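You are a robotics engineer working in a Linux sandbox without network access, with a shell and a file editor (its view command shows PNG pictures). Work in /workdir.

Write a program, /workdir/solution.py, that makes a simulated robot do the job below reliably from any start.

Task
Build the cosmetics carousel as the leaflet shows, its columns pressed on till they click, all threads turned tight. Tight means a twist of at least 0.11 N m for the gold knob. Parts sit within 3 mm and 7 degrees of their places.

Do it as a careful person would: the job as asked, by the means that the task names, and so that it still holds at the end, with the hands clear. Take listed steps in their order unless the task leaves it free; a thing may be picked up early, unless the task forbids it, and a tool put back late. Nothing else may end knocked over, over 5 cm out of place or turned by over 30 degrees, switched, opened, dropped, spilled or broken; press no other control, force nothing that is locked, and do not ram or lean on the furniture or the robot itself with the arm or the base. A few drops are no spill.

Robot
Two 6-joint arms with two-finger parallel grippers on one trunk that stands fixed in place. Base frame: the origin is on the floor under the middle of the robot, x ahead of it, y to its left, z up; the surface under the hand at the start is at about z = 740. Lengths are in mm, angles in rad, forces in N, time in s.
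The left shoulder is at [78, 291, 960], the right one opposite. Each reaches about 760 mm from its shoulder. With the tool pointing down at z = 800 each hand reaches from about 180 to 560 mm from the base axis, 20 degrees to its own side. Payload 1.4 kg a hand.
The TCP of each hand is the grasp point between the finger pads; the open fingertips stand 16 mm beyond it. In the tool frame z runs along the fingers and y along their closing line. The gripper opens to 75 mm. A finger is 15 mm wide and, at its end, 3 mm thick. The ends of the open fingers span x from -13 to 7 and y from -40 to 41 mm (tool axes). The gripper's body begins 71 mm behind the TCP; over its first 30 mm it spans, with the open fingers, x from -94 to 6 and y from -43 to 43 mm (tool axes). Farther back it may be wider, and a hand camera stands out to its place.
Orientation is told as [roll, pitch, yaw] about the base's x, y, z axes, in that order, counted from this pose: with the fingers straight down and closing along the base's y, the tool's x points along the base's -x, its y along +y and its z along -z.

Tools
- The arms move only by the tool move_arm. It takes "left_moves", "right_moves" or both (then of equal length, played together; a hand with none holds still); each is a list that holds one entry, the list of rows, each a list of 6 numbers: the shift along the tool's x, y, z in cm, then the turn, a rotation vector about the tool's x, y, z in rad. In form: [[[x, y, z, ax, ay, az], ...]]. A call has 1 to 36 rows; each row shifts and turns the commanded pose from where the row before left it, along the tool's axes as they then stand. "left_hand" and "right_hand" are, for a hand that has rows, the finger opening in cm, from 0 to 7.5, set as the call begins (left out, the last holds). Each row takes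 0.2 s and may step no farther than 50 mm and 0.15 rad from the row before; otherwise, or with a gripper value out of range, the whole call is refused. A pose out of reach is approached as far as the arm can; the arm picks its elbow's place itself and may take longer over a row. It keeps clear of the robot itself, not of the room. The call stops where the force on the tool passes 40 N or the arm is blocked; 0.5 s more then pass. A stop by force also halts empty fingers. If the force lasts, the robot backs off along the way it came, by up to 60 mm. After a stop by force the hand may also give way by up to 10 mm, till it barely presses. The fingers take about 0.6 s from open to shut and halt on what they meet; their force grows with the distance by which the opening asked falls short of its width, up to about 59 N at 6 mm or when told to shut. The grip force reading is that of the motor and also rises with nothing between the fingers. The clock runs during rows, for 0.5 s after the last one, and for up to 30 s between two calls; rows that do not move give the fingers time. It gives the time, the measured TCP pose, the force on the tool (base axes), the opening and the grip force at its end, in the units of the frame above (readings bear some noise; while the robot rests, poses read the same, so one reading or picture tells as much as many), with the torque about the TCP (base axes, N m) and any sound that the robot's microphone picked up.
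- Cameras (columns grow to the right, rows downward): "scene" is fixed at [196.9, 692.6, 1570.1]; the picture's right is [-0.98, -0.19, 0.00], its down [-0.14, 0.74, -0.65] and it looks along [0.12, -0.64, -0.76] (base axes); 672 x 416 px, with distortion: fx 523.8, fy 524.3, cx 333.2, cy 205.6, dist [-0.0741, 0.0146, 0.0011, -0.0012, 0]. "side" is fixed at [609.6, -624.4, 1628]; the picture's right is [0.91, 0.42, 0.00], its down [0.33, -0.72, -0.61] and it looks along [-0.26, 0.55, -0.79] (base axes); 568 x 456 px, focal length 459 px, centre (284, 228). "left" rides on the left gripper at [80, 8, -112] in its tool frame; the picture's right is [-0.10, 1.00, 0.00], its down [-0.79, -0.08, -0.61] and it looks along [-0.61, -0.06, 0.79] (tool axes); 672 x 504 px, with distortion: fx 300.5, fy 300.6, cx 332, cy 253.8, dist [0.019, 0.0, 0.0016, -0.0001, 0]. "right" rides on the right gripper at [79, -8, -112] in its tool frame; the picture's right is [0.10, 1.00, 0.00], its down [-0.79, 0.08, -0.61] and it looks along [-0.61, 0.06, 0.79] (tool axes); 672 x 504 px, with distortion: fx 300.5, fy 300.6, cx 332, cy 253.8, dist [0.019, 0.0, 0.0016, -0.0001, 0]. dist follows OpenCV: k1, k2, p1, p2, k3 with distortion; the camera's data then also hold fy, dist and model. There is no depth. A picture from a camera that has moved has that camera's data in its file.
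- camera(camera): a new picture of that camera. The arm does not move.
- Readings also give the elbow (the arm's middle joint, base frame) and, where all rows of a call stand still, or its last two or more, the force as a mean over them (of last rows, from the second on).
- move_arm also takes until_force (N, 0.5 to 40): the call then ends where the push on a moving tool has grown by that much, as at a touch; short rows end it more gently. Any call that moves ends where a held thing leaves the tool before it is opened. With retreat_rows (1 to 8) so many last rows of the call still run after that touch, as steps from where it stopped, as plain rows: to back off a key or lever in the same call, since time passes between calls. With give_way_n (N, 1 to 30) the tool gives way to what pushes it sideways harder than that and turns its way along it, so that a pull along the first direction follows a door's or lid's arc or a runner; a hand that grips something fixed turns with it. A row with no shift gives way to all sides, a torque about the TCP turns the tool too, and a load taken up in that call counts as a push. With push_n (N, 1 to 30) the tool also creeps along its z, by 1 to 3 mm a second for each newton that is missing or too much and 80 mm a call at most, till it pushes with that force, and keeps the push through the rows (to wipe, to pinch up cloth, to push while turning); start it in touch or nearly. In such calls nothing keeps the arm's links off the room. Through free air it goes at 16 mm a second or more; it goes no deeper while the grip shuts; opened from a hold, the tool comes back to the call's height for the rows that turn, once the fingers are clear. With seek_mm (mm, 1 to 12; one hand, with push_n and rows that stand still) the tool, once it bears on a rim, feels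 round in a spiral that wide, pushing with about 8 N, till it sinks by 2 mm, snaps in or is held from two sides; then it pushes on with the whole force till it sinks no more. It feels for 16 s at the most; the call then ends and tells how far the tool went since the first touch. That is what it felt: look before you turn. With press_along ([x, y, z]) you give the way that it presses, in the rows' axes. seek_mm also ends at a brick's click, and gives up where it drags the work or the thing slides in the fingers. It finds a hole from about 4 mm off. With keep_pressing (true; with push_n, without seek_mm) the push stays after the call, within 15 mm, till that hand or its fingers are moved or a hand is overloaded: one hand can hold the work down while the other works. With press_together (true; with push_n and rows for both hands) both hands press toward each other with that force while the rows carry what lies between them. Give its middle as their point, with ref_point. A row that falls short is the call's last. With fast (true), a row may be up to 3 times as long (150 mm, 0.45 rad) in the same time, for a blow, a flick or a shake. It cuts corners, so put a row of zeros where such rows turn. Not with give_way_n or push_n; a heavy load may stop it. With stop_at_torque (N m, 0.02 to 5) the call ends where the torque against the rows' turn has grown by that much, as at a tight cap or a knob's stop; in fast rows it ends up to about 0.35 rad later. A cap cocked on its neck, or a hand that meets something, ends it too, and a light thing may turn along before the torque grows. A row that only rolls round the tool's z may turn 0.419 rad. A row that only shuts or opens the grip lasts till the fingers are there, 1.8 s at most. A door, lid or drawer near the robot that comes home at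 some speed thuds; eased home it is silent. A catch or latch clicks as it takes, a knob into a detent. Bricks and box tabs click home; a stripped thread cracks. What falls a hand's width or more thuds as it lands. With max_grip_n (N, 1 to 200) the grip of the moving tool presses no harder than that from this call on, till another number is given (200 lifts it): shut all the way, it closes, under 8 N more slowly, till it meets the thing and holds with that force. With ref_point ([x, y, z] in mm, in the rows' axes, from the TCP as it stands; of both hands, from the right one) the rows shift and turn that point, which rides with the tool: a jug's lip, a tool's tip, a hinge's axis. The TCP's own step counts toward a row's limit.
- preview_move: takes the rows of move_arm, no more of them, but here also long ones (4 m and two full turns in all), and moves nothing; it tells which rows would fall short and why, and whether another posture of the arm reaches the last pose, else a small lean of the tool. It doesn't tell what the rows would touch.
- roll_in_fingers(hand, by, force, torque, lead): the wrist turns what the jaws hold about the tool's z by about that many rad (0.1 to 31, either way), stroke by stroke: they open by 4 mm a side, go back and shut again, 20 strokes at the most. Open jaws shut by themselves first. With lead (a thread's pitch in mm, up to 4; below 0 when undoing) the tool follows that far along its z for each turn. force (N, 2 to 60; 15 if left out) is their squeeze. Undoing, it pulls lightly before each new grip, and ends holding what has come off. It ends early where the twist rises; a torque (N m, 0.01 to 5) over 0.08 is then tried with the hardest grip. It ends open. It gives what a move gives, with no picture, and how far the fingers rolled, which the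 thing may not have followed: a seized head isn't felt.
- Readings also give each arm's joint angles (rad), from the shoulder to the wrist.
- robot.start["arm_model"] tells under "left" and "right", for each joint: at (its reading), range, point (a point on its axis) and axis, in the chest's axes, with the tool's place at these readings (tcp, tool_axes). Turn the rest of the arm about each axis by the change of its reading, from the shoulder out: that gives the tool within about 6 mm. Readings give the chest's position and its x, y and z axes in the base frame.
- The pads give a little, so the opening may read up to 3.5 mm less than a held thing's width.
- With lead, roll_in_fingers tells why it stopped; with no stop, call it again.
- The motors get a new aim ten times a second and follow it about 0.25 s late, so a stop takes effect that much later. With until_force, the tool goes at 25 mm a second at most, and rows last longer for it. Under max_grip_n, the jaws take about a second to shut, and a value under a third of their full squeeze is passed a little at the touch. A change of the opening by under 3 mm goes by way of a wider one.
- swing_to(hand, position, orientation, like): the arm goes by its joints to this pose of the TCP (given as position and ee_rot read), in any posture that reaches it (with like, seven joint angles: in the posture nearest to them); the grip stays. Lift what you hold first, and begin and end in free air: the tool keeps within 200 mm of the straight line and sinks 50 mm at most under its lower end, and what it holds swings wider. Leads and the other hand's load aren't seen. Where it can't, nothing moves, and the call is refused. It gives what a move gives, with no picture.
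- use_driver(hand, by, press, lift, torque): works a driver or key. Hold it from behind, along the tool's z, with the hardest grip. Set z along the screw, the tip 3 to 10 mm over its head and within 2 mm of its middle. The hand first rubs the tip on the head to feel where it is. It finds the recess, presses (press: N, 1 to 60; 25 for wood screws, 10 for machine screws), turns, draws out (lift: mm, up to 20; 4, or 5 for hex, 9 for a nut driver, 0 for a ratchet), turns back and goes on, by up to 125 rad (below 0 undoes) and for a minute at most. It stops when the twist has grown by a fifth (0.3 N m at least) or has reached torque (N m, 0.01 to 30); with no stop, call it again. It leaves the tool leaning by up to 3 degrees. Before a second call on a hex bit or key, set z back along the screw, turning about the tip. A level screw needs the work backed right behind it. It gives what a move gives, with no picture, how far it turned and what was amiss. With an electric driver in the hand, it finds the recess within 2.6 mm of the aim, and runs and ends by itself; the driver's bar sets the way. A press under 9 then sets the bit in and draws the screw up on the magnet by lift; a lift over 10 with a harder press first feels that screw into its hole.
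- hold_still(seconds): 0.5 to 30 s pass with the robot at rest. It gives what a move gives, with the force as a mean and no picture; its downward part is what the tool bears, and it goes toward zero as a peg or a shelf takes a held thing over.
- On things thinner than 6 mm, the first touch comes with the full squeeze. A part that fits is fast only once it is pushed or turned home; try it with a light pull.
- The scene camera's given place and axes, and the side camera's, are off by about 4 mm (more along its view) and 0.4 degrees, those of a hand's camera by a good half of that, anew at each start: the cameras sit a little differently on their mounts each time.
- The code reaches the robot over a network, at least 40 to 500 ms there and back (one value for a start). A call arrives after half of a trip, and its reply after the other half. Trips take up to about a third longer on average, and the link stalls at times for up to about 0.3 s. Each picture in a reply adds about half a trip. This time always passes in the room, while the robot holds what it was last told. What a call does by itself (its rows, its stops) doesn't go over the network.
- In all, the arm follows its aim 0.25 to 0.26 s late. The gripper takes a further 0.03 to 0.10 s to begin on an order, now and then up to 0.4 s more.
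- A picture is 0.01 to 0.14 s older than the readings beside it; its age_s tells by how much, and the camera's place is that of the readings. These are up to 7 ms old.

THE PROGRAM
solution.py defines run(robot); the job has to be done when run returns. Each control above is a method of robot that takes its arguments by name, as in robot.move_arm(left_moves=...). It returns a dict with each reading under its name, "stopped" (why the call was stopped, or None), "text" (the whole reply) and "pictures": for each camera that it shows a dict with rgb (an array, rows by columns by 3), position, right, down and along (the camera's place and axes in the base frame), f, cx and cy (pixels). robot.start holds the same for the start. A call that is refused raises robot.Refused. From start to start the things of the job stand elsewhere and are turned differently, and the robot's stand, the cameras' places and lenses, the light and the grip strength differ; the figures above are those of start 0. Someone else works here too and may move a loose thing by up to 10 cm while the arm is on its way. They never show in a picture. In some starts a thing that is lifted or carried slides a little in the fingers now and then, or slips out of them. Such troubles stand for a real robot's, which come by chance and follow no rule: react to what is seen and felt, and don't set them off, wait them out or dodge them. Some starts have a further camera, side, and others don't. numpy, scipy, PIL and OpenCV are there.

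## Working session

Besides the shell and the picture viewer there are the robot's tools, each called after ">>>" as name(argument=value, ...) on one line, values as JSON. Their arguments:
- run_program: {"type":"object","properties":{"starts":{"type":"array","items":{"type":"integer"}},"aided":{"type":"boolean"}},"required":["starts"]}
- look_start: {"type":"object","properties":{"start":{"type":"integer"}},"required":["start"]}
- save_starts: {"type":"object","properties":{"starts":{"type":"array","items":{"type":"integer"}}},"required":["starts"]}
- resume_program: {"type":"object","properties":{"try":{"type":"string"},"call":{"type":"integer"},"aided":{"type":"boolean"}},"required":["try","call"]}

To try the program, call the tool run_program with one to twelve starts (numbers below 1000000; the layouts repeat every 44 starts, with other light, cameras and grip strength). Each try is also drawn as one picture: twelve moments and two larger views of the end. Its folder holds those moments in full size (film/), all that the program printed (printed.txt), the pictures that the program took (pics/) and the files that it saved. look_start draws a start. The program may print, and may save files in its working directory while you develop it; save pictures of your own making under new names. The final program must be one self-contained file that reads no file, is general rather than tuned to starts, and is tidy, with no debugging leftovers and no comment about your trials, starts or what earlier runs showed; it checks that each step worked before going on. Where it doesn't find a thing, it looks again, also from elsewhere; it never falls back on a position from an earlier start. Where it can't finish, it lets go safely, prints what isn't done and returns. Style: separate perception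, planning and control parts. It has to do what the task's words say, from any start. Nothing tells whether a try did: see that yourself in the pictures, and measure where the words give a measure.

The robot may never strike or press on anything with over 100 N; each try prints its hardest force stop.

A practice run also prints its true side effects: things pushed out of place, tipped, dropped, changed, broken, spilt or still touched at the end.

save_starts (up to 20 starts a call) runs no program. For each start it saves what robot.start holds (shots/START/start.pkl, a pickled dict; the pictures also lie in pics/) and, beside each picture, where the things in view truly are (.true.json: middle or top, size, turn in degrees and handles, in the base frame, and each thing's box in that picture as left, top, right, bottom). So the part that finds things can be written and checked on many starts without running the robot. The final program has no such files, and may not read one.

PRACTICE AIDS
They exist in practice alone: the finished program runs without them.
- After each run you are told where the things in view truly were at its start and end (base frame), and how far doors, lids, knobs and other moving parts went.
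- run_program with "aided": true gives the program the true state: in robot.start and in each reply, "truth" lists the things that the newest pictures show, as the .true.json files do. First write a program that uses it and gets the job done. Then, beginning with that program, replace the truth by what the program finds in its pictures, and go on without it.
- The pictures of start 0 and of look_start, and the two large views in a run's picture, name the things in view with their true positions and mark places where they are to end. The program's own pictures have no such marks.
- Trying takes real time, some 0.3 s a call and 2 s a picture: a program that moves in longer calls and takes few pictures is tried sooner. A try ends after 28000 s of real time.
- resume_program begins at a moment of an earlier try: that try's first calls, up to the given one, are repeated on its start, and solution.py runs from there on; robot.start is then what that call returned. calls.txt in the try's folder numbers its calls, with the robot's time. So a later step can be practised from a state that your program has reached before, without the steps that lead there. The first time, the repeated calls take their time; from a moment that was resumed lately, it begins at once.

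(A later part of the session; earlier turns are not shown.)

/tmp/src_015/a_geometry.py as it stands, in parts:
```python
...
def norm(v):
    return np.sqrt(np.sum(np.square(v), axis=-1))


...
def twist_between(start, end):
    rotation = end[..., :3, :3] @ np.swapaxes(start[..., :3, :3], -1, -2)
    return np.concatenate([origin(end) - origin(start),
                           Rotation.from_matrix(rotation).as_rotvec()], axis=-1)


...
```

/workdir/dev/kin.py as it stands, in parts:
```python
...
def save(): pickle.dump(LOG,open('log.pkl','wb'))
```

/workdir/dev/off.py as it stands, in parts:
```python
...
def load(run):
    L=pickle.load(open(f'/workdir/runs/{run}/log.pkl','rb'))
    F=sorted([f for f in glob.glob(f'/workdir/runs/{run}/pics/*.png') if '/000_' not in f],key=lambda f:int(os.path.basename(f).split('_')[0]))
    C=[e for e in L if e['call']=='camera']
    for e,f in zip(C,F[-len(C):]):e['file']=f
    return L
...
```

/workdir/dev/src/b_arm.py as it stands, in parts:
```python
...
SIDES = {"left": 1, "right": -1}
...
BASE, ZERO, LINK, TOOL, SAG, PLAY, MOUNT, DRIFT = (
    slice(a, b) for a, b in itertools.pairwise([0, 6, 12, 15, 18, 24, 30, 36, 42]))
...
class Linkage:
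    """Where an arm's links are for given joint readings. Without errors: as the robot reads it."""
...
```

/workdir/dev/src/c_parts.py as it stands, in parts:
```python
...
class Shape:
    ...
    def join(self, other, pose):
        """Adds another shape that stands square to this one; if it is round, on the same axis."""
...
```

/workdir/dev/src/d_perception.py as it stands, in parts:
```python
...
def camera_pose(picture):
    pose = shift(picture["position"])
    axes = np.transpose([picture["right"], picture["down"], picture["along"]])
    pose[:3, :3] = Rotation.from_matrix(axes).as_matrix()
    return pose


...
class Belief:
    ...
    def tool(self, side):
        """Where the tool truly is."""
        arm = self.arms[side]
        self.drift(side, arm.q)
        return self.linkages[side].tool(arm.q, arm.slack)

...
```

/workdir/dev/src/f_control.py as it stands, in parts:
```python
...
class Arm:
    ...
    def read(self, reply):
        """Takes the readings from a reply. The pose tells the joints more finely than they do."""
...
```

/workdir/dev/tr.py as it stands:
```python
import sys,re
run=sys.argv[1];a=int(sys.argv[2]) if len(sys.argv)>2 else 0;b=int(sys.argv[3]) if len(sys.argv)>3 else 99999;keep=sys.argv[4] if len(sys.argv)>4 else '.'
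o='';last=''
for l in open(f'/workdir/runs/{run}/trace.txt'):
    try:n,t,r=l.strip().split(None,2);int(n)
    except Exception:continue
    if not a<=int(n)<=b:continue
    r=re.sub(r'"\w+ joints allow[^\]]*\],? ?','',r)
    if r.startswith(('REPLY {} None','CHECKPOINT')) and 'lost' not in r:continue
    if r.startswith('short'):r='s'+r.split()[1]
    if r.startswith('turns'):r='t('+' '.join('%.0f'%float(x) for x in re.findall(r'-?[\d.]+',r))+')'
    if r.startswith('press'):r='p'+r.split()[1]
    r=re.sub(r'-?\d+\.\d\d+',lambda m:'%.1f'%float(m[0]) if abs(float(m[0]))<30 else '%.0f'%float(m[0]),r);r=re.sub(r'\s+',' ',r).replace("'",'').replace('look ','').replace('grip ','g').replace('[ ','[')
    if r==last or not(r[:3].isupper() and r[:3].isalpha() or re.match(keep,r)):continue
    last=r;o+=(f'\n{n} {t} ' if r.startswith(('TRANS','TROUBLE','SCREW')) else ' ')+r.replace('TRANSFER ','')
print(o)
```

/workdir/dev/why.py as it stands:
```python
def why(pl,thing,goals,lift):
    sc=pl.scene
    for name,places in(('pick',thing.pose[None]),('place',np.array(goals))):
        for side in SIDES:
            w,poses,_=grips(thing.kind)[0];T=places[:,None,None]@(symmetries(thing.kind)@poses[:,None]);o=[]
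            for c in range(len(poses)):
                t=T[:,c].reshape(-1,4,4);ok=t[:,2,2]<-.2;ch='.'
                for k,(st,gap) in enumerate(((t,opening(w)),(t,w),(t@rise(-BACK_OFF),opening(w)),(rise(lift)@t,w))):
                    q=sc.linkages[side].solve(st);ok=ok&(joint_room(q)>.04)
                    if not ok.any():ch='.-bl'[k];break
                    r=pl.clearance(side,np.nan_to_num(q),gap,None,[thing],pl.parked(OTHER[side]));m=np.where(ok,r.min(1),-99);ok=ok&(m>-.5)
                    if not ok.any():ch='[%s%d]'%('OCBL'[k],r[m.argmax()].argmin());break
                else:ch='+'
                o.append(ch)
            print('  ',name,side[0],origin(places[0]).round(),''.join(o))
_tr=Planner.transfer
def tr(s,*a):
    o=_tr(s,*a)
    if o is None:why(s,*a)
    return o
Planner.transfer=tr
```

```bash
cd /workdir; python dev/tr.py 016_start4438 100 225 | cut -c1-1500; python dev/sh.py 016_start4438 165 172 185 190 196 200 207 210 214; python dev/mock.py 22 | sed -n 5,8p
```

```text
 r lt1:77/83 OK [0.1 0.1 0.1 0.3 0.4 -0.1]
101 229s td6 [377. 67. 752.] r 4 tilt 45 r lt1:65/69 t(1 -3 3 -1) g(0, 200) 3.1 r lt1:63/71 td6*:99/73 r lt1:82/51 td6*:89/51 t(18 2 7 0) t(20 2 7 -2) r lt1:85/53 td6*:93/56 t(19 2 2 1) t(19 2 -0 2) r lt1:83/53 td6*:94/56 t(19 2 0 2) t(19 1 -0 2) s12.5 l lt1:73/58 td6*:80/86 ACROSS True [-0.2 0.4 -1.0 -0.8 -0.1 -0.3] r lt1:82/57 td6*:96/44 t(15 -1 1 -9) t(15 -1 2 -3) r lt1:85/57 td6*:87/52 t(14 -2 1 -4) t(12 -2 -0 -3) s0.7 p4 g(17.1,) 17.2 r lt1:74/58 OK [0.1 0.0 -0.4 -0.1 0.6 -0.1]
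149 309s td7 [377. 101. 752.] r 4 tilt 30 r lt1!:97/4 t(4 -5 9 -2) g(0, 200) 3.3 r lt1!:89/17 td7*:92/31 r lt1:85/69 td7*:96/39 t(12 -11 -9 2) t(6 -13 -12 -1) r lt1:83/70 td7*:100/32 t(2 -7 -2 25) r lt1:87/67 td7*:99/32 t(0 -1 -5 -1) r lt1:86/70 td7*:99/32 t(11 0 -6 -1) t(16 12 0 -1) r lt1:86/73 td7*:67/32 t(19 12 1 -2) r lt1:86/71 td7*:94/32 t(11 -2 0 -2) t(9 -1 1 -2) s11.2 l lt1:74/50 td7*:96/73 ACROSS True [-0.9 0.7 -1.6 -0.5 -0.0 -0.3] r lt1:82/66 td7*:85/32 t(-17 -18 2 -13) r lt1!:31/71 td6!:44/97 td7*:92/31 gk19!:8/100 t(14 -29 -4 -3) t(-33 -49 -14 -12) r lt1!:48/57 td5!:53/78 td6!:15/70 td7*:81/31 rotld9!:86/46 ld11!:47/56 ld12!:44/82 ld13!:60/73 gk19!:15/100
207 422s TROUBLE the large tray is not where it was l lt1:79/67 td7*!:92/17 rotld9!:0/0 ld11!:0/0 ld12!:0/0 ld13!:0/0 r lt1:66/61 td7*:87/31 rotld9!:49/44 gk19!:53/100 t(-20 -63 9 25) REPLY {} stopped (right hand): the force on the tool passed its limit at 40 N (the readings are from after the stop); the commanded pose is now the measured one r lt1:78/69 td7*:72/32 rotld9!:34/37 t(-0 -6 2 -8) r lt1:51/72 td7*:74/32 rotld9!:27/47 t(20 6 -10 44)
   pick l [ 758. -118.  748.] ................................................................................................
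   pick r [ 758. -118.  748.] ................................................................[O8][O8][O8][O32][O32]...........................
   place l [ 580. -157.  991.] .................................................................l+++...........................
   place r [ 580. -157.  991.] ............................bbbbbbb......................++++++++++++...........................
```

View /workdir/dev/m.png

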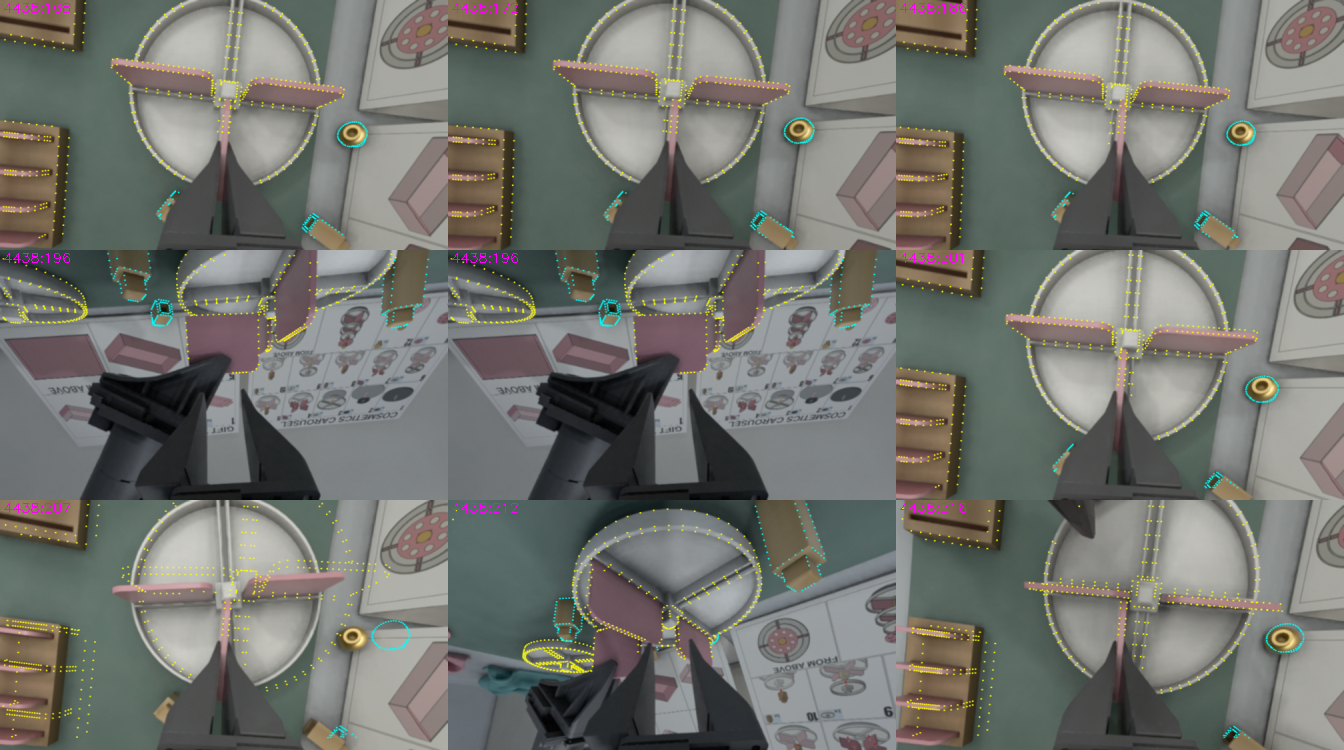

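```bash
cd /workdir; cat > /tmp/a.py <<'E'
import sys;sys.argv=['x']
exec(open('/workdir/dev/sh.py').read())
L=load('016_start4438');np.set_printoptions(precision=3)
for e in L[186:228]:
    o=e['out']
    if e['call']=='camera':print(e['n'],'cam',e['side'],(e['state']['err']['right'][1][ZERO]*1e3).round());continue
    if e.get('side',e['kw'].get('hand'))=='right':print(e['n'],e['call'][:4],np.array(o['right_joint angles'])[[0,1,3,4,5,6]],e.get('aim'),o['right_ft_force'],o['stopped'] and o['stopped'][:40])
E
python /tmp/a.py
```

```text
186 cam right [ -8.  13.  -6.  87.  -6. -64.]
187 move [0.19  1.117 0.831 0.965 0.993 1.85 ] [ 0.191  1.114  0.832  0.967 -0.581  1.85 ] [3.7, 0.3, 0.3] None
188 move [0.19  1.114 0.841 0.965 0.993 1.85 ] [ 0.19   1.116  0.83   0.967 -0.581  1.85 ] [-5.6, 0.0, -0.2] None
189 move [0.192 1.117 0.834 0.97  0.993 1.85 ] [ 0.191  1.112  0.84   0.967 -0.581  1.85 ] [1.8, -0.2, -0.3] None
190 move [0.19  1.117 0.834 0.965 0.993 1.85 ] [ 0.192  1.115  0.834  0.967 -0.581  1.851] [2.0, 0.1, 0.0] None
191 move [0.19  1.117 0.836 0.967 0.993 1.85 ] [ 0.192  1.115  0.833  0.967 -0.58   1.851] [0.2, 0.2, -0.7] None
192 move [0.201 1.134 0.817 0.953 1.021 1.862] [ 0.207  1.146  0.82   0.962 -0.527  1.861] [-6.3, -1.2, 0.8] None
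193 move [0.201 1.122 0.794 0.993 1.021 1.862] [ 0.202  1.118  0.78   1.002 -0.551  1.862] [-3.6, -0.4, -0.7] None
196 cam left [ -8.  13.  -6.  86.  -6. -64.]
199 swin [0.199 1.129 0.791 1.    1.021 1.861] None [2.9, 0.9, -1.2] None
200 move [0.192 1.215 0.695 1.07  0.986 1.801] [ 0.193  1.192  0.68   1.076 -0.583  1.804] [-2.2, -0.9, -0.6] None
201 cam right [ -8.  13.  -5.  85.  -5. -64.]
202 move [0.192 1.213 0.66  1.11  0.986 1.801] [ 0.192  1.204  0.665  1.109 -0.587  1.802] [5.8, 0.5, 0.6] None
203 swin [0.192 1.213 0.667 1.108 0.986 1.801] None [4.0, 1.1, 0.4] None
204 move [0.188 1.243 0.581 1.164 0.983 1.785] [ 0.193  1.295  0.465  1.208 -0.585  1.785] [-33.7, -6.5, 0.8] None
205 cam right [ -8.  13.  -5.  85.  -5. -64.]
206 move [0.18  1.253 0.668 1.121 0.963 1.787] [ 0.189  1.242  0.579  1.135 -0.594  1.786] [8.6, 0.8, 0.2] None
207 cam right [ -8.  13.  -5.  85.  -5. -64.]
208 move [0.168 1.206 0.759 1.037 0.902 1.791] [ 0.18   1.253  0.667  1.12  -0.61   1.788] [2.8, -0.7, 3.2] None
209 move [0.161 1.168 0.775 1.121 0.892 1.791] [ 0.167  1.177  0.693  1.128 -0.672  1.791] [2.0, 1.1, -0.4] None
212 cam left [ -8.  14.  -5.  85.  -5. -64.]
213 swin [0.162 1.164 0.782 1.117 0.892 1.792] None [-2.5, 0.3, 0.3] None
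215 move [0.19  1.312 0.532 1.215 0.969 1.787] [ 0.192  1.286  0.49   1.197 -0.584  1.783] [3.4, 0.3, -1.5] None
216 cam right [ -9.  13.  -5.  84.  -5. -64.]
217 move [0.192 1.278 0.578 1.178 0.927 1.785] [ 0.191  1.307  0.49   1.259 -0.605  1.786] [-29.9, -4.5, 0.2] None
218 swin [0.19  1.316 0.599 1.216 0.92  1.785] None [6.7, 0.1, 0.1] stopped (right hand): the force on the t
220 move [0.154 1.162 0.862 0.929 0.86  1.791] [ 0.155  1.161  0.828  0.918 -0.711  1.789] [-6.3, -0.4, -0.1] None
221 cam right [ -8.  14.  -6.  85.  -6. -64.]
222 move [0.152 1.164 0.848 0.977 0.86  1.789] [ 0.154  1.145  0.844  0.961 -0.712  1.791] [3.2, 0.0, 0.1] None
223 swin [0.15  1.162 0.853 0.976 0.86  1.789] None [-1.2, 0.7, 1.1] None
224 move [0.136 1.203 0.771 0.988 0.812 1.758] [ 0.137  1.2    0.781  0.981 -0.765  1.764] [0.7, -0.6, 1.6] None
225 cam right [ -8.  14.  -6.  85.  -6. -64.]
226 move [0.134 1.194 0.747 1.021 0.812 1.758] [ 0.136  1.187  0.75   1.022 -0.762  1.758] [0.0, 0.5, -0.8] None
227 swin [0.136 1.194 0.745 1.021 0.812 1.758] None [0.8, 0.2, -0.7] None
```

```bash
cd /workdir; cat > /tmp/a.py <<'E'
import sys;sys.argv=['x']
exec(open('/workdir/dev/sh.py').read())
for r in sorted(glob.glob('/workdir/runs/01[56]_*')):
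    try:L=pickle.load(open(r+'/log.pkl','rb'))
    except Exception:continue
    o=[]
    for e in L:
        if 'state' in e:
            s=e['side'];d=twist_between(Linkage(s).tool(e['q'])@e['state']['err'][s][0],camera_pose(e['out']['pictures'][s]))
            if norm(d[:3])>0.7:o.append('%d%s:%.1f'%(e['n'],s[0],norm(d[:3]))+(str(e['q']) if len(o)%6==0 else ''))
    print(r[-9:],len(o),' '.join(o[:14]))
L=load('016_start4438')
for e in L[184:222]:
    o=e['out']
    if 'left_position' in o:print(e['n'],o['clock'],o['left_ft_force'],o['chest position'],end=' | ')
E
python /tmp/a.py
```

```text
5_start44 68 60l:1.2[-1.22  0.25  1.65  1.14  0.07  0.25] 63l:1.4 70l:1.0 81l:1.0 129r:1.3 135r:0.9 145r:1.3[ 0.66  0.51  1.58  0.98 -0.12 -0.84] 195r:1.0 198r:1.4 201r:1.6 208r:1.2 248r:1.3 259r:1.0[ 0.65  0.46  1.38  1.22 -0.13 -0.83] 270r:1.2
5_start45 61 47r:0.8[0.7  0.92 1.1  1.01 0.   0.1 ] 124l:1.0 134l:1.0 137l:0.8 143l:0.8 180l:1.2 186l:1.2[-0.78  0.91  0.99  1.01  0.17  0.72] 191l:0.9 198l:1.2 281l:1.2 287l:1.3 294l:1.0 308r:1.5[ 0.65  0.7   1.09  1.24 -0.16 -0.99] 315r:1.4
5_start46 133 33r:0.8[ 0.12  0.7   1.53  0.74 -0.03 -0.09] 40r:0.9 46r:1.0 49r:0.8 57r:1.2 64r:0.8 67r:1.3[ 0.38  0.88  1.19  0.54 -0.24 -0.37] 72r:1.1 79r:1.3 84l:0.7 89l:0.9 92l:1.7 96l:1.6[-0.67  1.1   0.8   0.79  0.5   0.79] 102l:1.8
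5_start47 14 33r:0.7[ 0.25  0.36  2.11  0.68 -0.01 -0.1 ] 41r:1.3 47r:1.1 50r:1.9 55r:1.6 82l:0.8 86l:0.8[-0.3   0.45  1.9   0.51 -0.12 -0.4 ] 98l:0.8 107l:0.8 152r:0.8 184l:1.0 196l:0.8 202l:0.8[-0.96 -0.04  2.25  0.6  -0.12 -0.98] 214l:0.8
5_start48 76 33r:0.8[-0.16  0.64  1.63  0.75  0.11  0.29] 38r:0.8 48r:0.9 75r:0.7 82r:0.7 91r:0.7 112r:1.5[0.09 0.71 1.38 1.04 0.06 1.34] 117r:1.4 123r:1.5 148r:0.7 161r:1.9 167r:1.9 176r:1.9[ 0.52  0.75  1.23  1.18  0.06 -1.37] 183r:1.0
5_start49 31 33r:0.9[ 0.37  0.77  1.45  0.57 -0.06 -0.12] 37r:1.0 40r:0.8 49r:1.1 54l:0.8 59l:0.8 62l:0.8[-0.32  0.82  1.18  0.89 -0.07 -0.36] 65l:0.7 71l:0.8 96l:0.7 104l:1.9 110l:1.5 118l:1.8[-0.51  0.84  1.02  1.2   0.14  1.  ] 130l:0.9
5_start50 85 54l:1.1[-0.17  0.6   1.72  0.29  0.01  0.03] 63l:0.9 66l:1.9 70l:1.9 72l:1.3 78l:1.8 123r:1.7[ 0.36  0.69  1.39  1.   -0.2  -1.19] 133r:1.7 165r:1.8 168r:1.5 174r:1.7 179l:1.5 184l:1.3[-0.44  1.15  0.78  0.42 -0.2  -0.21] 188l:1.9
5_start51 30 39r:0.8[0.4  0.64 1.71 0.78 0.   0.02] 42r:1.0 48r:1.0 66l:1.0 72l:0.9 105l:0.8 111l:1.1[-0.77  0.65  1.46  0.89  0.12  0.62] 120l:1.0 133r:1.6 138r:1.9 147r:2.0 172r:0.8 176r:1.2[1.01 0.32 1.97 0.69 0.01 0.19] 242r:2.0
5_start52 68 82r:0.7[-0.34  0.27  2.16  0.23  0.09  0.15] 160r:1.6 169r:1.5 181r:1.5 187r:1.7 193r:1.4 199r:1.4[ 0.26  0.59  1.58  0.89  0.05 -1.33] 206r:1.3 212r:1.6 218r:1.5 224r:1.5 230r:1.4 236r:1.7[ 0.26  0.6   1.56  0.9   0.04 -1.34] 242r:1.8
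5_start53 72 46r:0.9[ 0.42  0.61  1.65  0.94 -0.03 -0.07] 51l:1.1 56l:0.9 59l:1.1 62l:1.3 71l:1.3 136r:1.7[ 0.62  0.58  1.61  0.99 -0.02 -0.91] 141r:1.7 151r:1.8 162r:1.8 170r:1.9 173r:1.3 179r:1.8[ 0.84  0.6   1.53  0.95 -0.09 -0.48] 183r:1.5
5_start54 18 69r:1.0[ 0.26  0.19  2.14  0.38 -0.08 -0.19] 79r:1.1 89r:0.9 95r:0.9 105r:0.9 115r:0.9 121r:0.9[ 0.27  0.35  1.93  0.75 -0.03 -0.18] 134r:0.7 155r:1.4 157r:1.4 163r:1.3 174r:1.2 180r:1.3[ 0.29  0.43  1.84  0.81 -0.03  1.41] 186r:1.3
5_start65 22 41r:1.0[0.58 0.9  1.22 0.64 0.02 0.05] 49r:0.9 107r:2.1 113r:1.8 116r:1.8 122r:1.9 135l:0.8[-0.49  0.91  1.02  0.98  0.38  1.01] 141l:1.0 150l:0.9 160l:0.8 187r:1.6 193r:1.2 217r:1.0[0.01 0.49 1.91 0.34 0.33 0.59] 265r:0.9
start4411 66 41r:0.9[ 0.39  0.81  1.35  0.82  0.   -0.07] 47r:0.8 52l:1.2 57l:1.0 61l:1.4 64l:0.9 71l:1.4[-0.75  0.84  1.24  0.42  0.32  0.34] 84r:1.2 86r:1.0 93r:0.8 104r:1.0 107r:1.2 113r:1.1[0.18 0.72 1.26 1.15 0.   1.29] 123r:1.0
start4412 51 54r:0.8[0.29 1.08 1.01 0.45 0.21 0.28] 67r:0.9 72l:1.0 78l:1.1 81l:0.9 84l:1.2 89l:0.9[-0.95  1.16  0.77  0.57 -0.45 -0.49] 97l:1.2 145r:1.6 148r:1.2 154l:1.4 160r:1.5 166r:1.2[ 0.26  0.64  1.49  0.99 -0.02 -1.  ] 172r:1.5
start4413 82 42r:0.7[ 0.07  0.97  1.13  0.9  -0.01  0.  ] 64r:0.9 71r:0.8 76l:0.9 80l:1.3 83l:1.1 86l:1.2[-0.9   0.99  1.02  0.52 -0.35 -0.58] 90l:0.9 95l:0.8 102l:1.2 107r:1.1 114r:0.8 116r:0.8[0.42 0.63 1.5  0.93 0.   0.67] 124r:0.9
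start4416 61 109r:1.6[ 0.45  0.57  1.62  0.93 -0.02 -0.95] 111r:1.8 116r:1.6 121r:1.3 128r:1.6 134r:1.4 140r:1.5[ 0.42  0.51  1.69  0.86 -0.08 -0.97] 146r:1.6 152r:1.4 156r:1.5 164r:1.4 170r:2.0 175r:1.7[ 0.38  0.47  1.74  0.8  -0.16 -1.  ] 181r:1.5
start4417 99 33r:0.7[0.24 0.6  1.81 0.23 0.03 0.15] 40r:0.8 42r:1.1 49r:1.0 54l:1.4 57l:3.0 60l:0.9[0.12 0.97 0.57 1.33 0.3  0.83] 63l:1.6 68l:1.6 72l:1.9 75l:1.9 80l:2.0 85l:2.3[-0.46  1.05  0.94  0.54  0.6   0.71] 94l:2.0
start4418 56 67l:0.8[ 0.02  0.04  2.44  0.23 -0.   -0.02] 81l:1.0 84l:1.0 90l:0.9 129l:1.4 135l:1.1 138l:0.9[-0.69  0.72  1.33  0.92  0.14  0.81] 144l:1.3 157r:1.5 161r:1.5 165r:1.3 179r:1.5 185r:1.5[ 0.56  0.66  1.46  0.95 -0.19 -1.11] 191r:1.5
start4419 51 33r:0.7[ 0.45  0.97  1.03  0.82 -0.01 -0.04] 40r:1.0 46r:1.0 73l:0.9 76l:1.8 79l:1.5 85l:1.7[-0.77  0.92  0.96  1.08  0.21  0.75] 120r:1.6 123r:2.0 127r:1.8 134r:1.9 147l:1.2 153l:1.6[-0.73  0.82  1.16  1.02  0.16  0.79] 162l:1.3
start4420 63 33r:1.1[0.03 0.92 1.2  0.44 0.15 0.21] 38r:0.8 41r:1.3 49r:1.0 52r:0.9 58r:0.9 61r:1.1[-0.06  0.18  2.22  0.01 -0.06 -0.01] 64r:1.2 72r:1.1 98r:0.8 126r:0.9 134r:1.4 146r:1.3[ 0.24  0.52  1.68  0.83 -0.02 -1.3 ] 153r:1.8
start4422 5 57r:0.8[0.39 1.17 0.81 0.38 0.19 0.27] 73l:0.8 79l:0.8 97l:1.1 103l:0.7
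start4437 83 41r:1.0[0.55 1.01 0.99 0.97 0.   0.12] 52l:0.8 63l:0.8 109r:1.8 115r:1.6 122r:1.6 125r:0.8[1.04 0.76 1.35 0.85 0.42 1.03] 136r:1.9 140r:1.7 144r:1.6 154r:1.9 162r:0.7 187l:0.9[-0.67  0.92  0.88  0.99 -0.13 -0.33] 191l:0.9
start4438 110 38r:0.7[ 0.27  0.46  2.05  0.02 -0.01  0.05] 41r:1.0 48r:0.8 57l:0.9 60l:0.9 63l:1.1 71l:1.0[-0.68  0.91  1.19  0.41 -0.5  -0.63] 92r:0.8 104r:1.1 111r:1.1 120r:0.7 135r:1.1 138r:0.9[0.55 1.02 0.94 0.36 0.36 0.46] 149r:0.8
start4439 52 46r:0.7[0.42 0.71 1.48 0.54 0.02 0.02] 57l:0.8 60l:1.6 63l:1.3 70l:1.2 99r:0.8 128r:1.1[0.26 0.98 0.9  1.23 0.12 1.46] 132r:1.0 135r:1.0 141r:1.0 152r:1.5 161r:1.4 199r:0.9[-0.24  0.62  1.01  1.22 -0.2  -0.59] 230r:0.8
184 372.5 [0.6, 0.8, -0.4] [-0.0, -0.0, 959.9] | 185 375.5 [-0.2, 0.2, -0.5] [-0.0, -0.0, 959.9] | 187 377.0 [0.5, -0.7, 0.0] [-0.0, -0.0, 959.9] | 188 378.2 [-0.4, 0.6, -0.4] [-0.0, -0.0, 959.9] | 189 379.4 [0.2, -0.1, -0.3] [-0.0, -0.0, 959.9] | 190 380.6 [-0.3, 0.2, -1.4] [-0.0, -0.0, 959.9] | 191 381.9 [-0.3, 0.0, 0.9] [-0.0, -0.0, 959.9] | 192 386.3 [-0.3, 0.1, 0.1] [-0.0, -0.0, 959.9] | 193 388.5 [-0.3, -0.4, -0.4] [-0.0, -0.0, 959.9] | 194 389.4 [1.3, 0.1, 0.5] [-0.0, -0.0, 959.9] | 195 396.0 [0.9, -0.1, 0.2] [-0.0, -0.0, 959.9] | 197 397.1 [0.7, -1.0, -0.1] [-0.0, -0.0, 959.9] | 198 403.3 [0.2, 0.0, 0.4] [-0.0, -0.0, 959.9] | 199 404.4 [1.0, 0.2, -1.3] [-0.0, -0.0, 959.9] | 200 410.8 [-0.6, -0.6, 0.6] [-0.0, -0.0, 959.9] | 202 412.9 [0.1, -0.6, -0.2] [-0.0, -0.0, 959.9] | 203 414.0 [-0.4, 0.1, -0.3] [-0.0, -0.0, 959.9] | 204 420.0 [0.0, -0.3, 0.6] [-0.1, -0.0, 959.9] | 206 422.4 [0.5, 0.1, -0.5] [-0.0, -0.0, 959.9] | 208 424.4 [1.1, -0.2, 0.6] [-0.0, -0.0, 959.9] | 209 426.8 [0.3, 0.1, -0.1] [-0.0, -0.0, 959.9] | 210 427.7 [0.0, -0.1, -0.7] [-0.0, -0.0, 959.9] | 211 433.1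 [-0.3, 0.9, -0.9] [-0.0, -0.0, 959.9] | 213 434.6 [-0.4, 0.2, 0.3] [-0.0, -0.0, 959.9] | 214 442.5 [-0.4, 0.9, -0.7] [-0.0, -0.0, 959.9] | 215 448.7 [-0.2, 0.1, 0.0] [-0.0, -0.0, 959.9] | 217 451.1 [-0.5, 1.2, 0.2] [-0.1, -0.1, 959.9] | 218 452.1 [-1.1, 0.6, -0.3] [-0.0, -0.0, 959.9] | 219 460.0 [-1.2, 0.0, -0.1] [-0.0, -0.0, 959.9] | 220 466.0 [-1.0, 0.3, 0.4] [-0.0, -0.0, 959.9] | 
```

```bash
cd /workdir; cat > /tmp/a.py <<'E'
import sys;sys.argv=['x']
exec(open('/workdir/dev/sh.py').read())
R=[]
for r in sorted(glob.glob('/workdir/runs/01[3456]_*')):
    try:L=pickle.load(open(r+'/log.pkl','rb'))
    except Exception:continue
    last=None
    for e in L:
        o=e['out']
        if 'left_position' not in o:continue
        if last:
          for s in SIDES:
            if e['call']=='swing_to' or e.get('side',s)!=s:
                q,p=(np.array(x[s+'_joint angles'])[[0,1,3,4,5,6]] for x in(o,last));R.append([*q,np.abs(q-p)[1:4].max(),int(r.split('start')[1]),e['n'],norm(np.array(o[s+'_ft_force']))])
        last=o
R=np.array(R);np.save('/tmp/R.npy',R)
print('rows J3 bins, cols J4 bins: share(%) of idle changes >= 0.004 / n')
for a in np.arange(.3,1.5,.12):
    print('%.2f'%a,end=' ')
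    for b in np.arange(0,1.5,.15):
        m=(R[:,2]>=a)&(R[:,2]<a+.12)&(R[:,3]>=b)&(R[:,3]<b+.15);print('%3.0f/%-4d'%(100*np.mean(R[m,6]>.0035),m.sum()) if m.any() else '        ',end='')
    print()
m=R[:,6]>.0055;print(m.sum());print(R[m][:40]*[1,1,1,1,1,1,1e3,1,1,1])
E
python /tmp/a.py
```

```text
rows J3 bins, cols J4 bins: share(%) of idle changes >= 0.004 / n
0.30                                 100/1           100/1                           
0.42                                                                  50/2   100/2   
0.54                                  50/2     0/2   100/1            53/17   25/8   
0.66         100/1     0/1     0/1    20/5    25/12   15/13   38/16   30/10   20/25  
0.78           0/1     0/1    25/8    11/9     0/18   31/16   33/6     4/23    4/45  
0.90   0/1     0/3    17/6     0/7     0/8     6/31   18/17    2/52    6/88    0/17  
1.02                           0/93    0/11    0/63    4/28   10/52    0/95    0/50  
1.14   0/1     0/2     0/94    0/49    0/9     0/27    3/32   18/50    6/53    0/2   
1.26   0/8     0/8     0/170   2/154   0/12    0/8     3/31    8/25    0/8     0/1   
1.38   0/3     0/89    0/14    0/12    0/6     8/25    4/56    0/27    0/22    0/136 
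58
[[   0.26    0.14    1.6     1.1     1.57    0.24   14.     44.    405.      1.58]
 [   0.8     0.41    1.2     1.23    2.01    0.97    9.     44.    650.      0.96]
 [   0.8     0.39    1.24    1.17    1.98    0.89   14.     44.    680.      2.49]
 [   0.8     0.39    1.24    1.18    1.97    0.89   11.     44.    709.      1.22]
 [   0.79    0.41    1.21    1.25    2.01    1.03   10.     44.    744.      1.75]
 [   0.67    0.85    0.74    1.33    1.76    0.71    7.     45.    349.      3.25]
 [   0.57    0.53    1.07    1.14    1.04   -0.87    6.     45.    653.      0.62]
 [   0.57    0.57    1.01    1.23    1.01   -0.98   12.     45.    680.      1.86]
 [   0.57    0.52    1.1     1.12    1.04   -0.86   10.     45.    709.      1.16]
 [   0.56    0.53    1.1     1.15    1.05   -0.88    7.     45.    736.      0.42]
 [   0.43    0.78    1.25    1.05    1.56   -1.13    7.     46.    157.      2.28]
 [   0.15    1.05    0.99    0.45    1.62    0.11    7.     46.    481.      2.39]
 [   0.56    0.59    0.94    1.29    2.2     1.15    7.     46.    638.      1.1 ]
 [   0.62    0.62    0.74    1.48    2.22    1.22    7.     46.    647.      4.25]
 [   0.46    1.      1.      0.84    0.81   -1.16   31.     46.    669.      2.99]
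 [   0.55    0.43    1.26    0.97    1.99    0.7    19.     46.    677.      1.24]
 [   0.32    0.65    1.      1.26    1.42   -0.78   10.     46.    734.      3.72]
 [   0.24    0.89    0.71    1.26    1.26   -0.84    6.     46.    800.      0.9 ]
 [   0.2     1.17    0.77    0.64    1.04   -0.78    7.     48.    393.      1.3 ]
 [   0.39    0.26    1.49    0.83    1.92    0.3     7.     48.    618.      0.75]
 [   0.43    0.38    1.3     1.07    2.13    0.75   11.     48.    645.      1.47]
 [   0.44    0.46    1.2     1.19    2.2     0.94   12.     48.    815.      0.41]
 [   0.44    0.46    1.2     1.2     2.2     0.94    7.     48.    816.      1.71]
 [   0.65    0.78    0.74    0.96    0.94   -0.66    7.     50.    444.      2.03]
 [   0.5     0.8     1.37    0.52    0.85   -0.97   31.     50.    703.      3.34]
 [   0.57    0.5     1.15    1.18    2.09    0.93    6.     50.    711.      1.33]
 [   0.5     0.8     1.37    0.53    0.85   -0.97    8.     50.    718.      1.59]
 [  -0.09    1.02    0.93    0.89    1.64    0.15   10.     52.    524.      2.27]
 [   0.95    0.41    1.38    1.05    1.76    0.78   13.     52.    543.      0.7 ]
 [   0.38    0.23    1.48    0.89    2.08    0.68    9.     52.    783.      0.96]
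 [   0.32    0.29    1.4     0.98    1.86    0.49   14.     52.    816.      1.45]
 [   0.35    0.16    1.6     0.79    1.88    0.41    8.     52.    844.      0.42]
 [   0.36    0.19    1.55    0.82    1.97    0.53   14.     52.    903.      2.03]
 [   0.38    0.23    1.5     0.89    2.02    0.65   14.     52.    930.      0.92]
 [   0.93    1.3     0.59    1.27    0.96    1.8     7.     53.    358.      1.45]
 [   0.56    0.02    1.72    1.01    2.08    0.77   13.     53.    615.      1.32]
 [   0.52    0.15    1.56    1.21    1.99    0.92    7.     53.    659.      0.96]
 [   0.57    0.06    1.68    1.06    2.1     0.87    9.     53.    692.      0.28]
 [   0.8     0.93    0.74    1.09    2.15    0.92    9.   4411.    425.      2.3 ]
 [   0.09    0.94    0.7     1.11    0.98   -0.94   21.   4411.    428.      3.13]]
```

```bash
cd /workdir; cat > /tmp/a.py <<'E'
import sys;sys.argv=['x']
exec(open('/workdir/dev/sh.py').read())
for r in sorted(glob.glob('/workdir/runs/01[56]_*')):
    try:L=pickle.load(open(r+'/log.pkl','rb'))
    except Exception:continue
    for e in L:
        if 'state' in e:
            s=e['side'];d=twist_between(Linkage(s).tool(e['q'])@e['state']['err'][s][0],camera_pose(e['out']['pictures'][s]))
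            if norm(d[:3])>2.4 or norm(d[3:])>.009:print(r[-4:],e['n'],s[0],d[:3].round(1),(d[3:]*1e3).round(),e['q'])
L=load('016_start4438');np.set_printoptions(precision=3)
print(L[204]['aims'][::2]);print({k:v for k,v in L[204]['out'].items() if 'right' in k or 'stop' in k})
E
python /tmp/a.py;  python dev/sh.py 016_start4438 201 205 207
```

```text
4417 57 l [-1.4  0.6 -2.6] [ 4. 11. -1.] [-0.23  0.98  0.55  1.36 -0.3  -0.84]
4437 209 r [-1.  -0.6 -2.8] [-1. 10.  0.] [ 0.04  1.11  0.61  1.33 -0.51 -1.15]
4437 362 r [ 1.9 -2.  -0.2] [ 0. -0.  1.] [ 0.49  0.77  0.99  1.24 -0.26 -0.75]
4437 438 l [-0.3  1.8 -1.6] [-1.  2.  0.] [0.19 1.13 0.83 1.39 0.62 1.81]
4437 458 r [1.5 1.7 1.4] [ 0. -1. -1.] [-0.45  1.13  1.1   1.1  -0.66  1.5 ]
4437 465 r [1.7 1.5 1.1] [-1. -2. -1.] [-0.41  1.09  1.18  1.01 -0.69  1.57]
4437 605 l [ 0.3  2.3 -0.8] [1. 1. 0.] [-0.27  1.07  0.79  1.37  0.77  1.59]
4438 205 r [-1.  -2.  -1.7] [ 8.  5. -2.] [ 0.19  1.24  0.58  1.17 -0.59  1.79]
4438 216 r [-0.4 -0.2  1. ] [  2. -16.  -1.] [ 0.19  1.31  0.53  1.22 -0.6   1.79]
4438 368 r [1.1 0.1 2.3] [ 3. -6. -1.] [0.57 0.9  0.81 0.76 0.33 0.58]
[[ 0.181  1.181  0.676  1.119 -0.568  1.785]
 [ 0.176  1.131  0.694  1.153 -0.566  1.778]
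 [ 0.166  1.015  0.736  1.234 -0.566  1.767]
 [ 0.156  0.883  0.784  1.325 -0.565  1.754]
 [ 0.172  0.797  0.815  1.385 -0.565  1.78 ]
 [ 0.172  0.859  0.78   1.359 -0.565  1.779]
 [ 0.179  0.969  0.688  1.335 -0.565  1.784]
 [ 0.19   1.137  0.547  1.297 -0.564  1.792]
 [ 0.2    1.284  0.423  1.264 -0.563  1.798]
 [ 0.204  1.343  0.374  1.251 -0.563  1.8  ]
 [ 0.204  1.272  0.419  1.237 -0.563  1.8  ]
 [ 0.204  1.263  0.458  1.207 -0.563  1.801]
 [ 0.204  1.26   0.477  1.191 -0.563  1.801]
 [ 0.193  1.297  0.466  1.208 -0.583  1.785]]
{'stopped': None, 'right_position': [586.4, -69.3, 856.9], 'right_ee_rot': [0.038, 0.603, -1.538], 'right_ft_force': [-33.7, -6.5, 0.8], 'right_wrist_torque': [-0.15, -0.1, 0.05], 'right_finger_gap': 3.3, 'right_grip_force': 51.0, 'right_joint angles': [0.188, 1.243, 0.0, 0.581, 1.164, 0.983, 1.785], 'right_elbow': [322.8, -245.7, 1041.5], "right joints allow a turn about the tool's z of": [0.175, 0.0]}
```

View /workdir/dev/m.png

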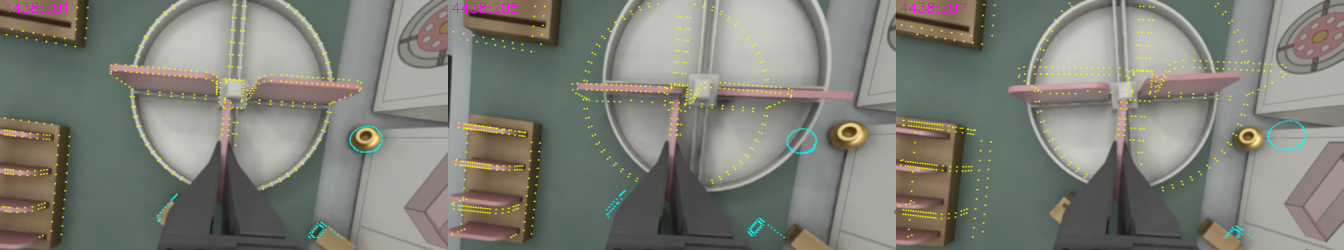

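```bash
cd /workdir; cat > /tmp/a.py <<'E'
import sys;sys.argv=['x']
exec(open('/workdir/dev/sh.py').read())
R=[]
for r in sorted(glob.glob('/workdir/runs/01[3456]_*')):
    try:L=pickle.load(open(r+'/log.pkl','rb'))
    except Exception:continue
    for e in L:
        if 'aims' in e and len(e['aims'])==3 and np.ptp(e['aims'][:,2])==0 and np.all(e['aims'][0]==e['aims'][1]):
            R.append([*e['q'],abs(e['q'][2]-e['aims'][0,2]),int(r.split('start')[1])*(1 if e['side']=='left' else -1)])
R=np.array(R);print(len(R));print('     ',*['%-7.2f'%b for b in np.arange(0,1.5,.15)])
for a in np.arange(.4,1.5,.1):
    print('%.2f'%a,end=' ')
    for b in np.arange(0,1.5,.15):
        m=(R[:,2]>=a)&(R[:,2]<a+.1)&(R[:,3]>=b)&(R[:,3]<b+.15);print('%3.0f/%-4d'%(100*np.mean(R[m,6]>.0025),m.sum()) if m.any() else '        ',end='')
    print()
m=R[:,6]>.0025;print(Counter(R[m,7]))
E
python /tmp/a.py | sed 's/np.float64//g'
```

```text
2857
      0.00    0.15    0.30    0.45    0.60    0.75    0.90    1.05    1.20    1.35   
0.40                                                                                 
0.50                                 100/1   100/2     0/1                           
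0.60                                          47/17           33/6   100/1           
0.70         100/1            14/7    33/12   50/6    50/10   50/2    92/13          
0.80                  33/9    23/13   21/39   46/24   48/23   70/23   57/42          
0.90           0/1    23/22    5/20   30/20   19/31   17/30   17/29   25/83          
1.00                   6/16    8/12    7/27   16/37   18/96    0/35   39/31    0/2   
1.10   0/1             0/1    11/9    16/19    5/38    1/81    5/43   20/30          
1.20           0/5     0/13    0/9     0/17    0/37    0/58    3/90    9/22          
1.30   0/4     0/10    0/10    0/5     0/8     5/22   12/100  16/57   33/24          
1.40   0/2     0/4     0/70    0/6     0/8     0/48    3/111  42/43   57/7           
Counter({(0.0): 78, (-33.0): 40, (-14.0): 35, (-4438.0): 35, (-4437.0): 23, (33.0): 18, (43.0): 7, (-48.0): 7, (4438.0): 6, (-50.0): 4, (-4413.0): 4, (4437.0): 4, (46.0): 3, (-4411.0): 3, (-4420.0): 3, (-4439.0): 3, (-44.0): 2, (65.0): 2, (4413.0): 2, (4417.0): 2, (-4418.0): 2, (-6.0): 1, (45.0): 1, (-46.0): 1, (47.0): 1, (-51.0): 1, (-53.0): 1, (-65.0): 1, (4412.0): 1, (4416.0): 1, (4418.0): 1, (-4419.0): 1})
```

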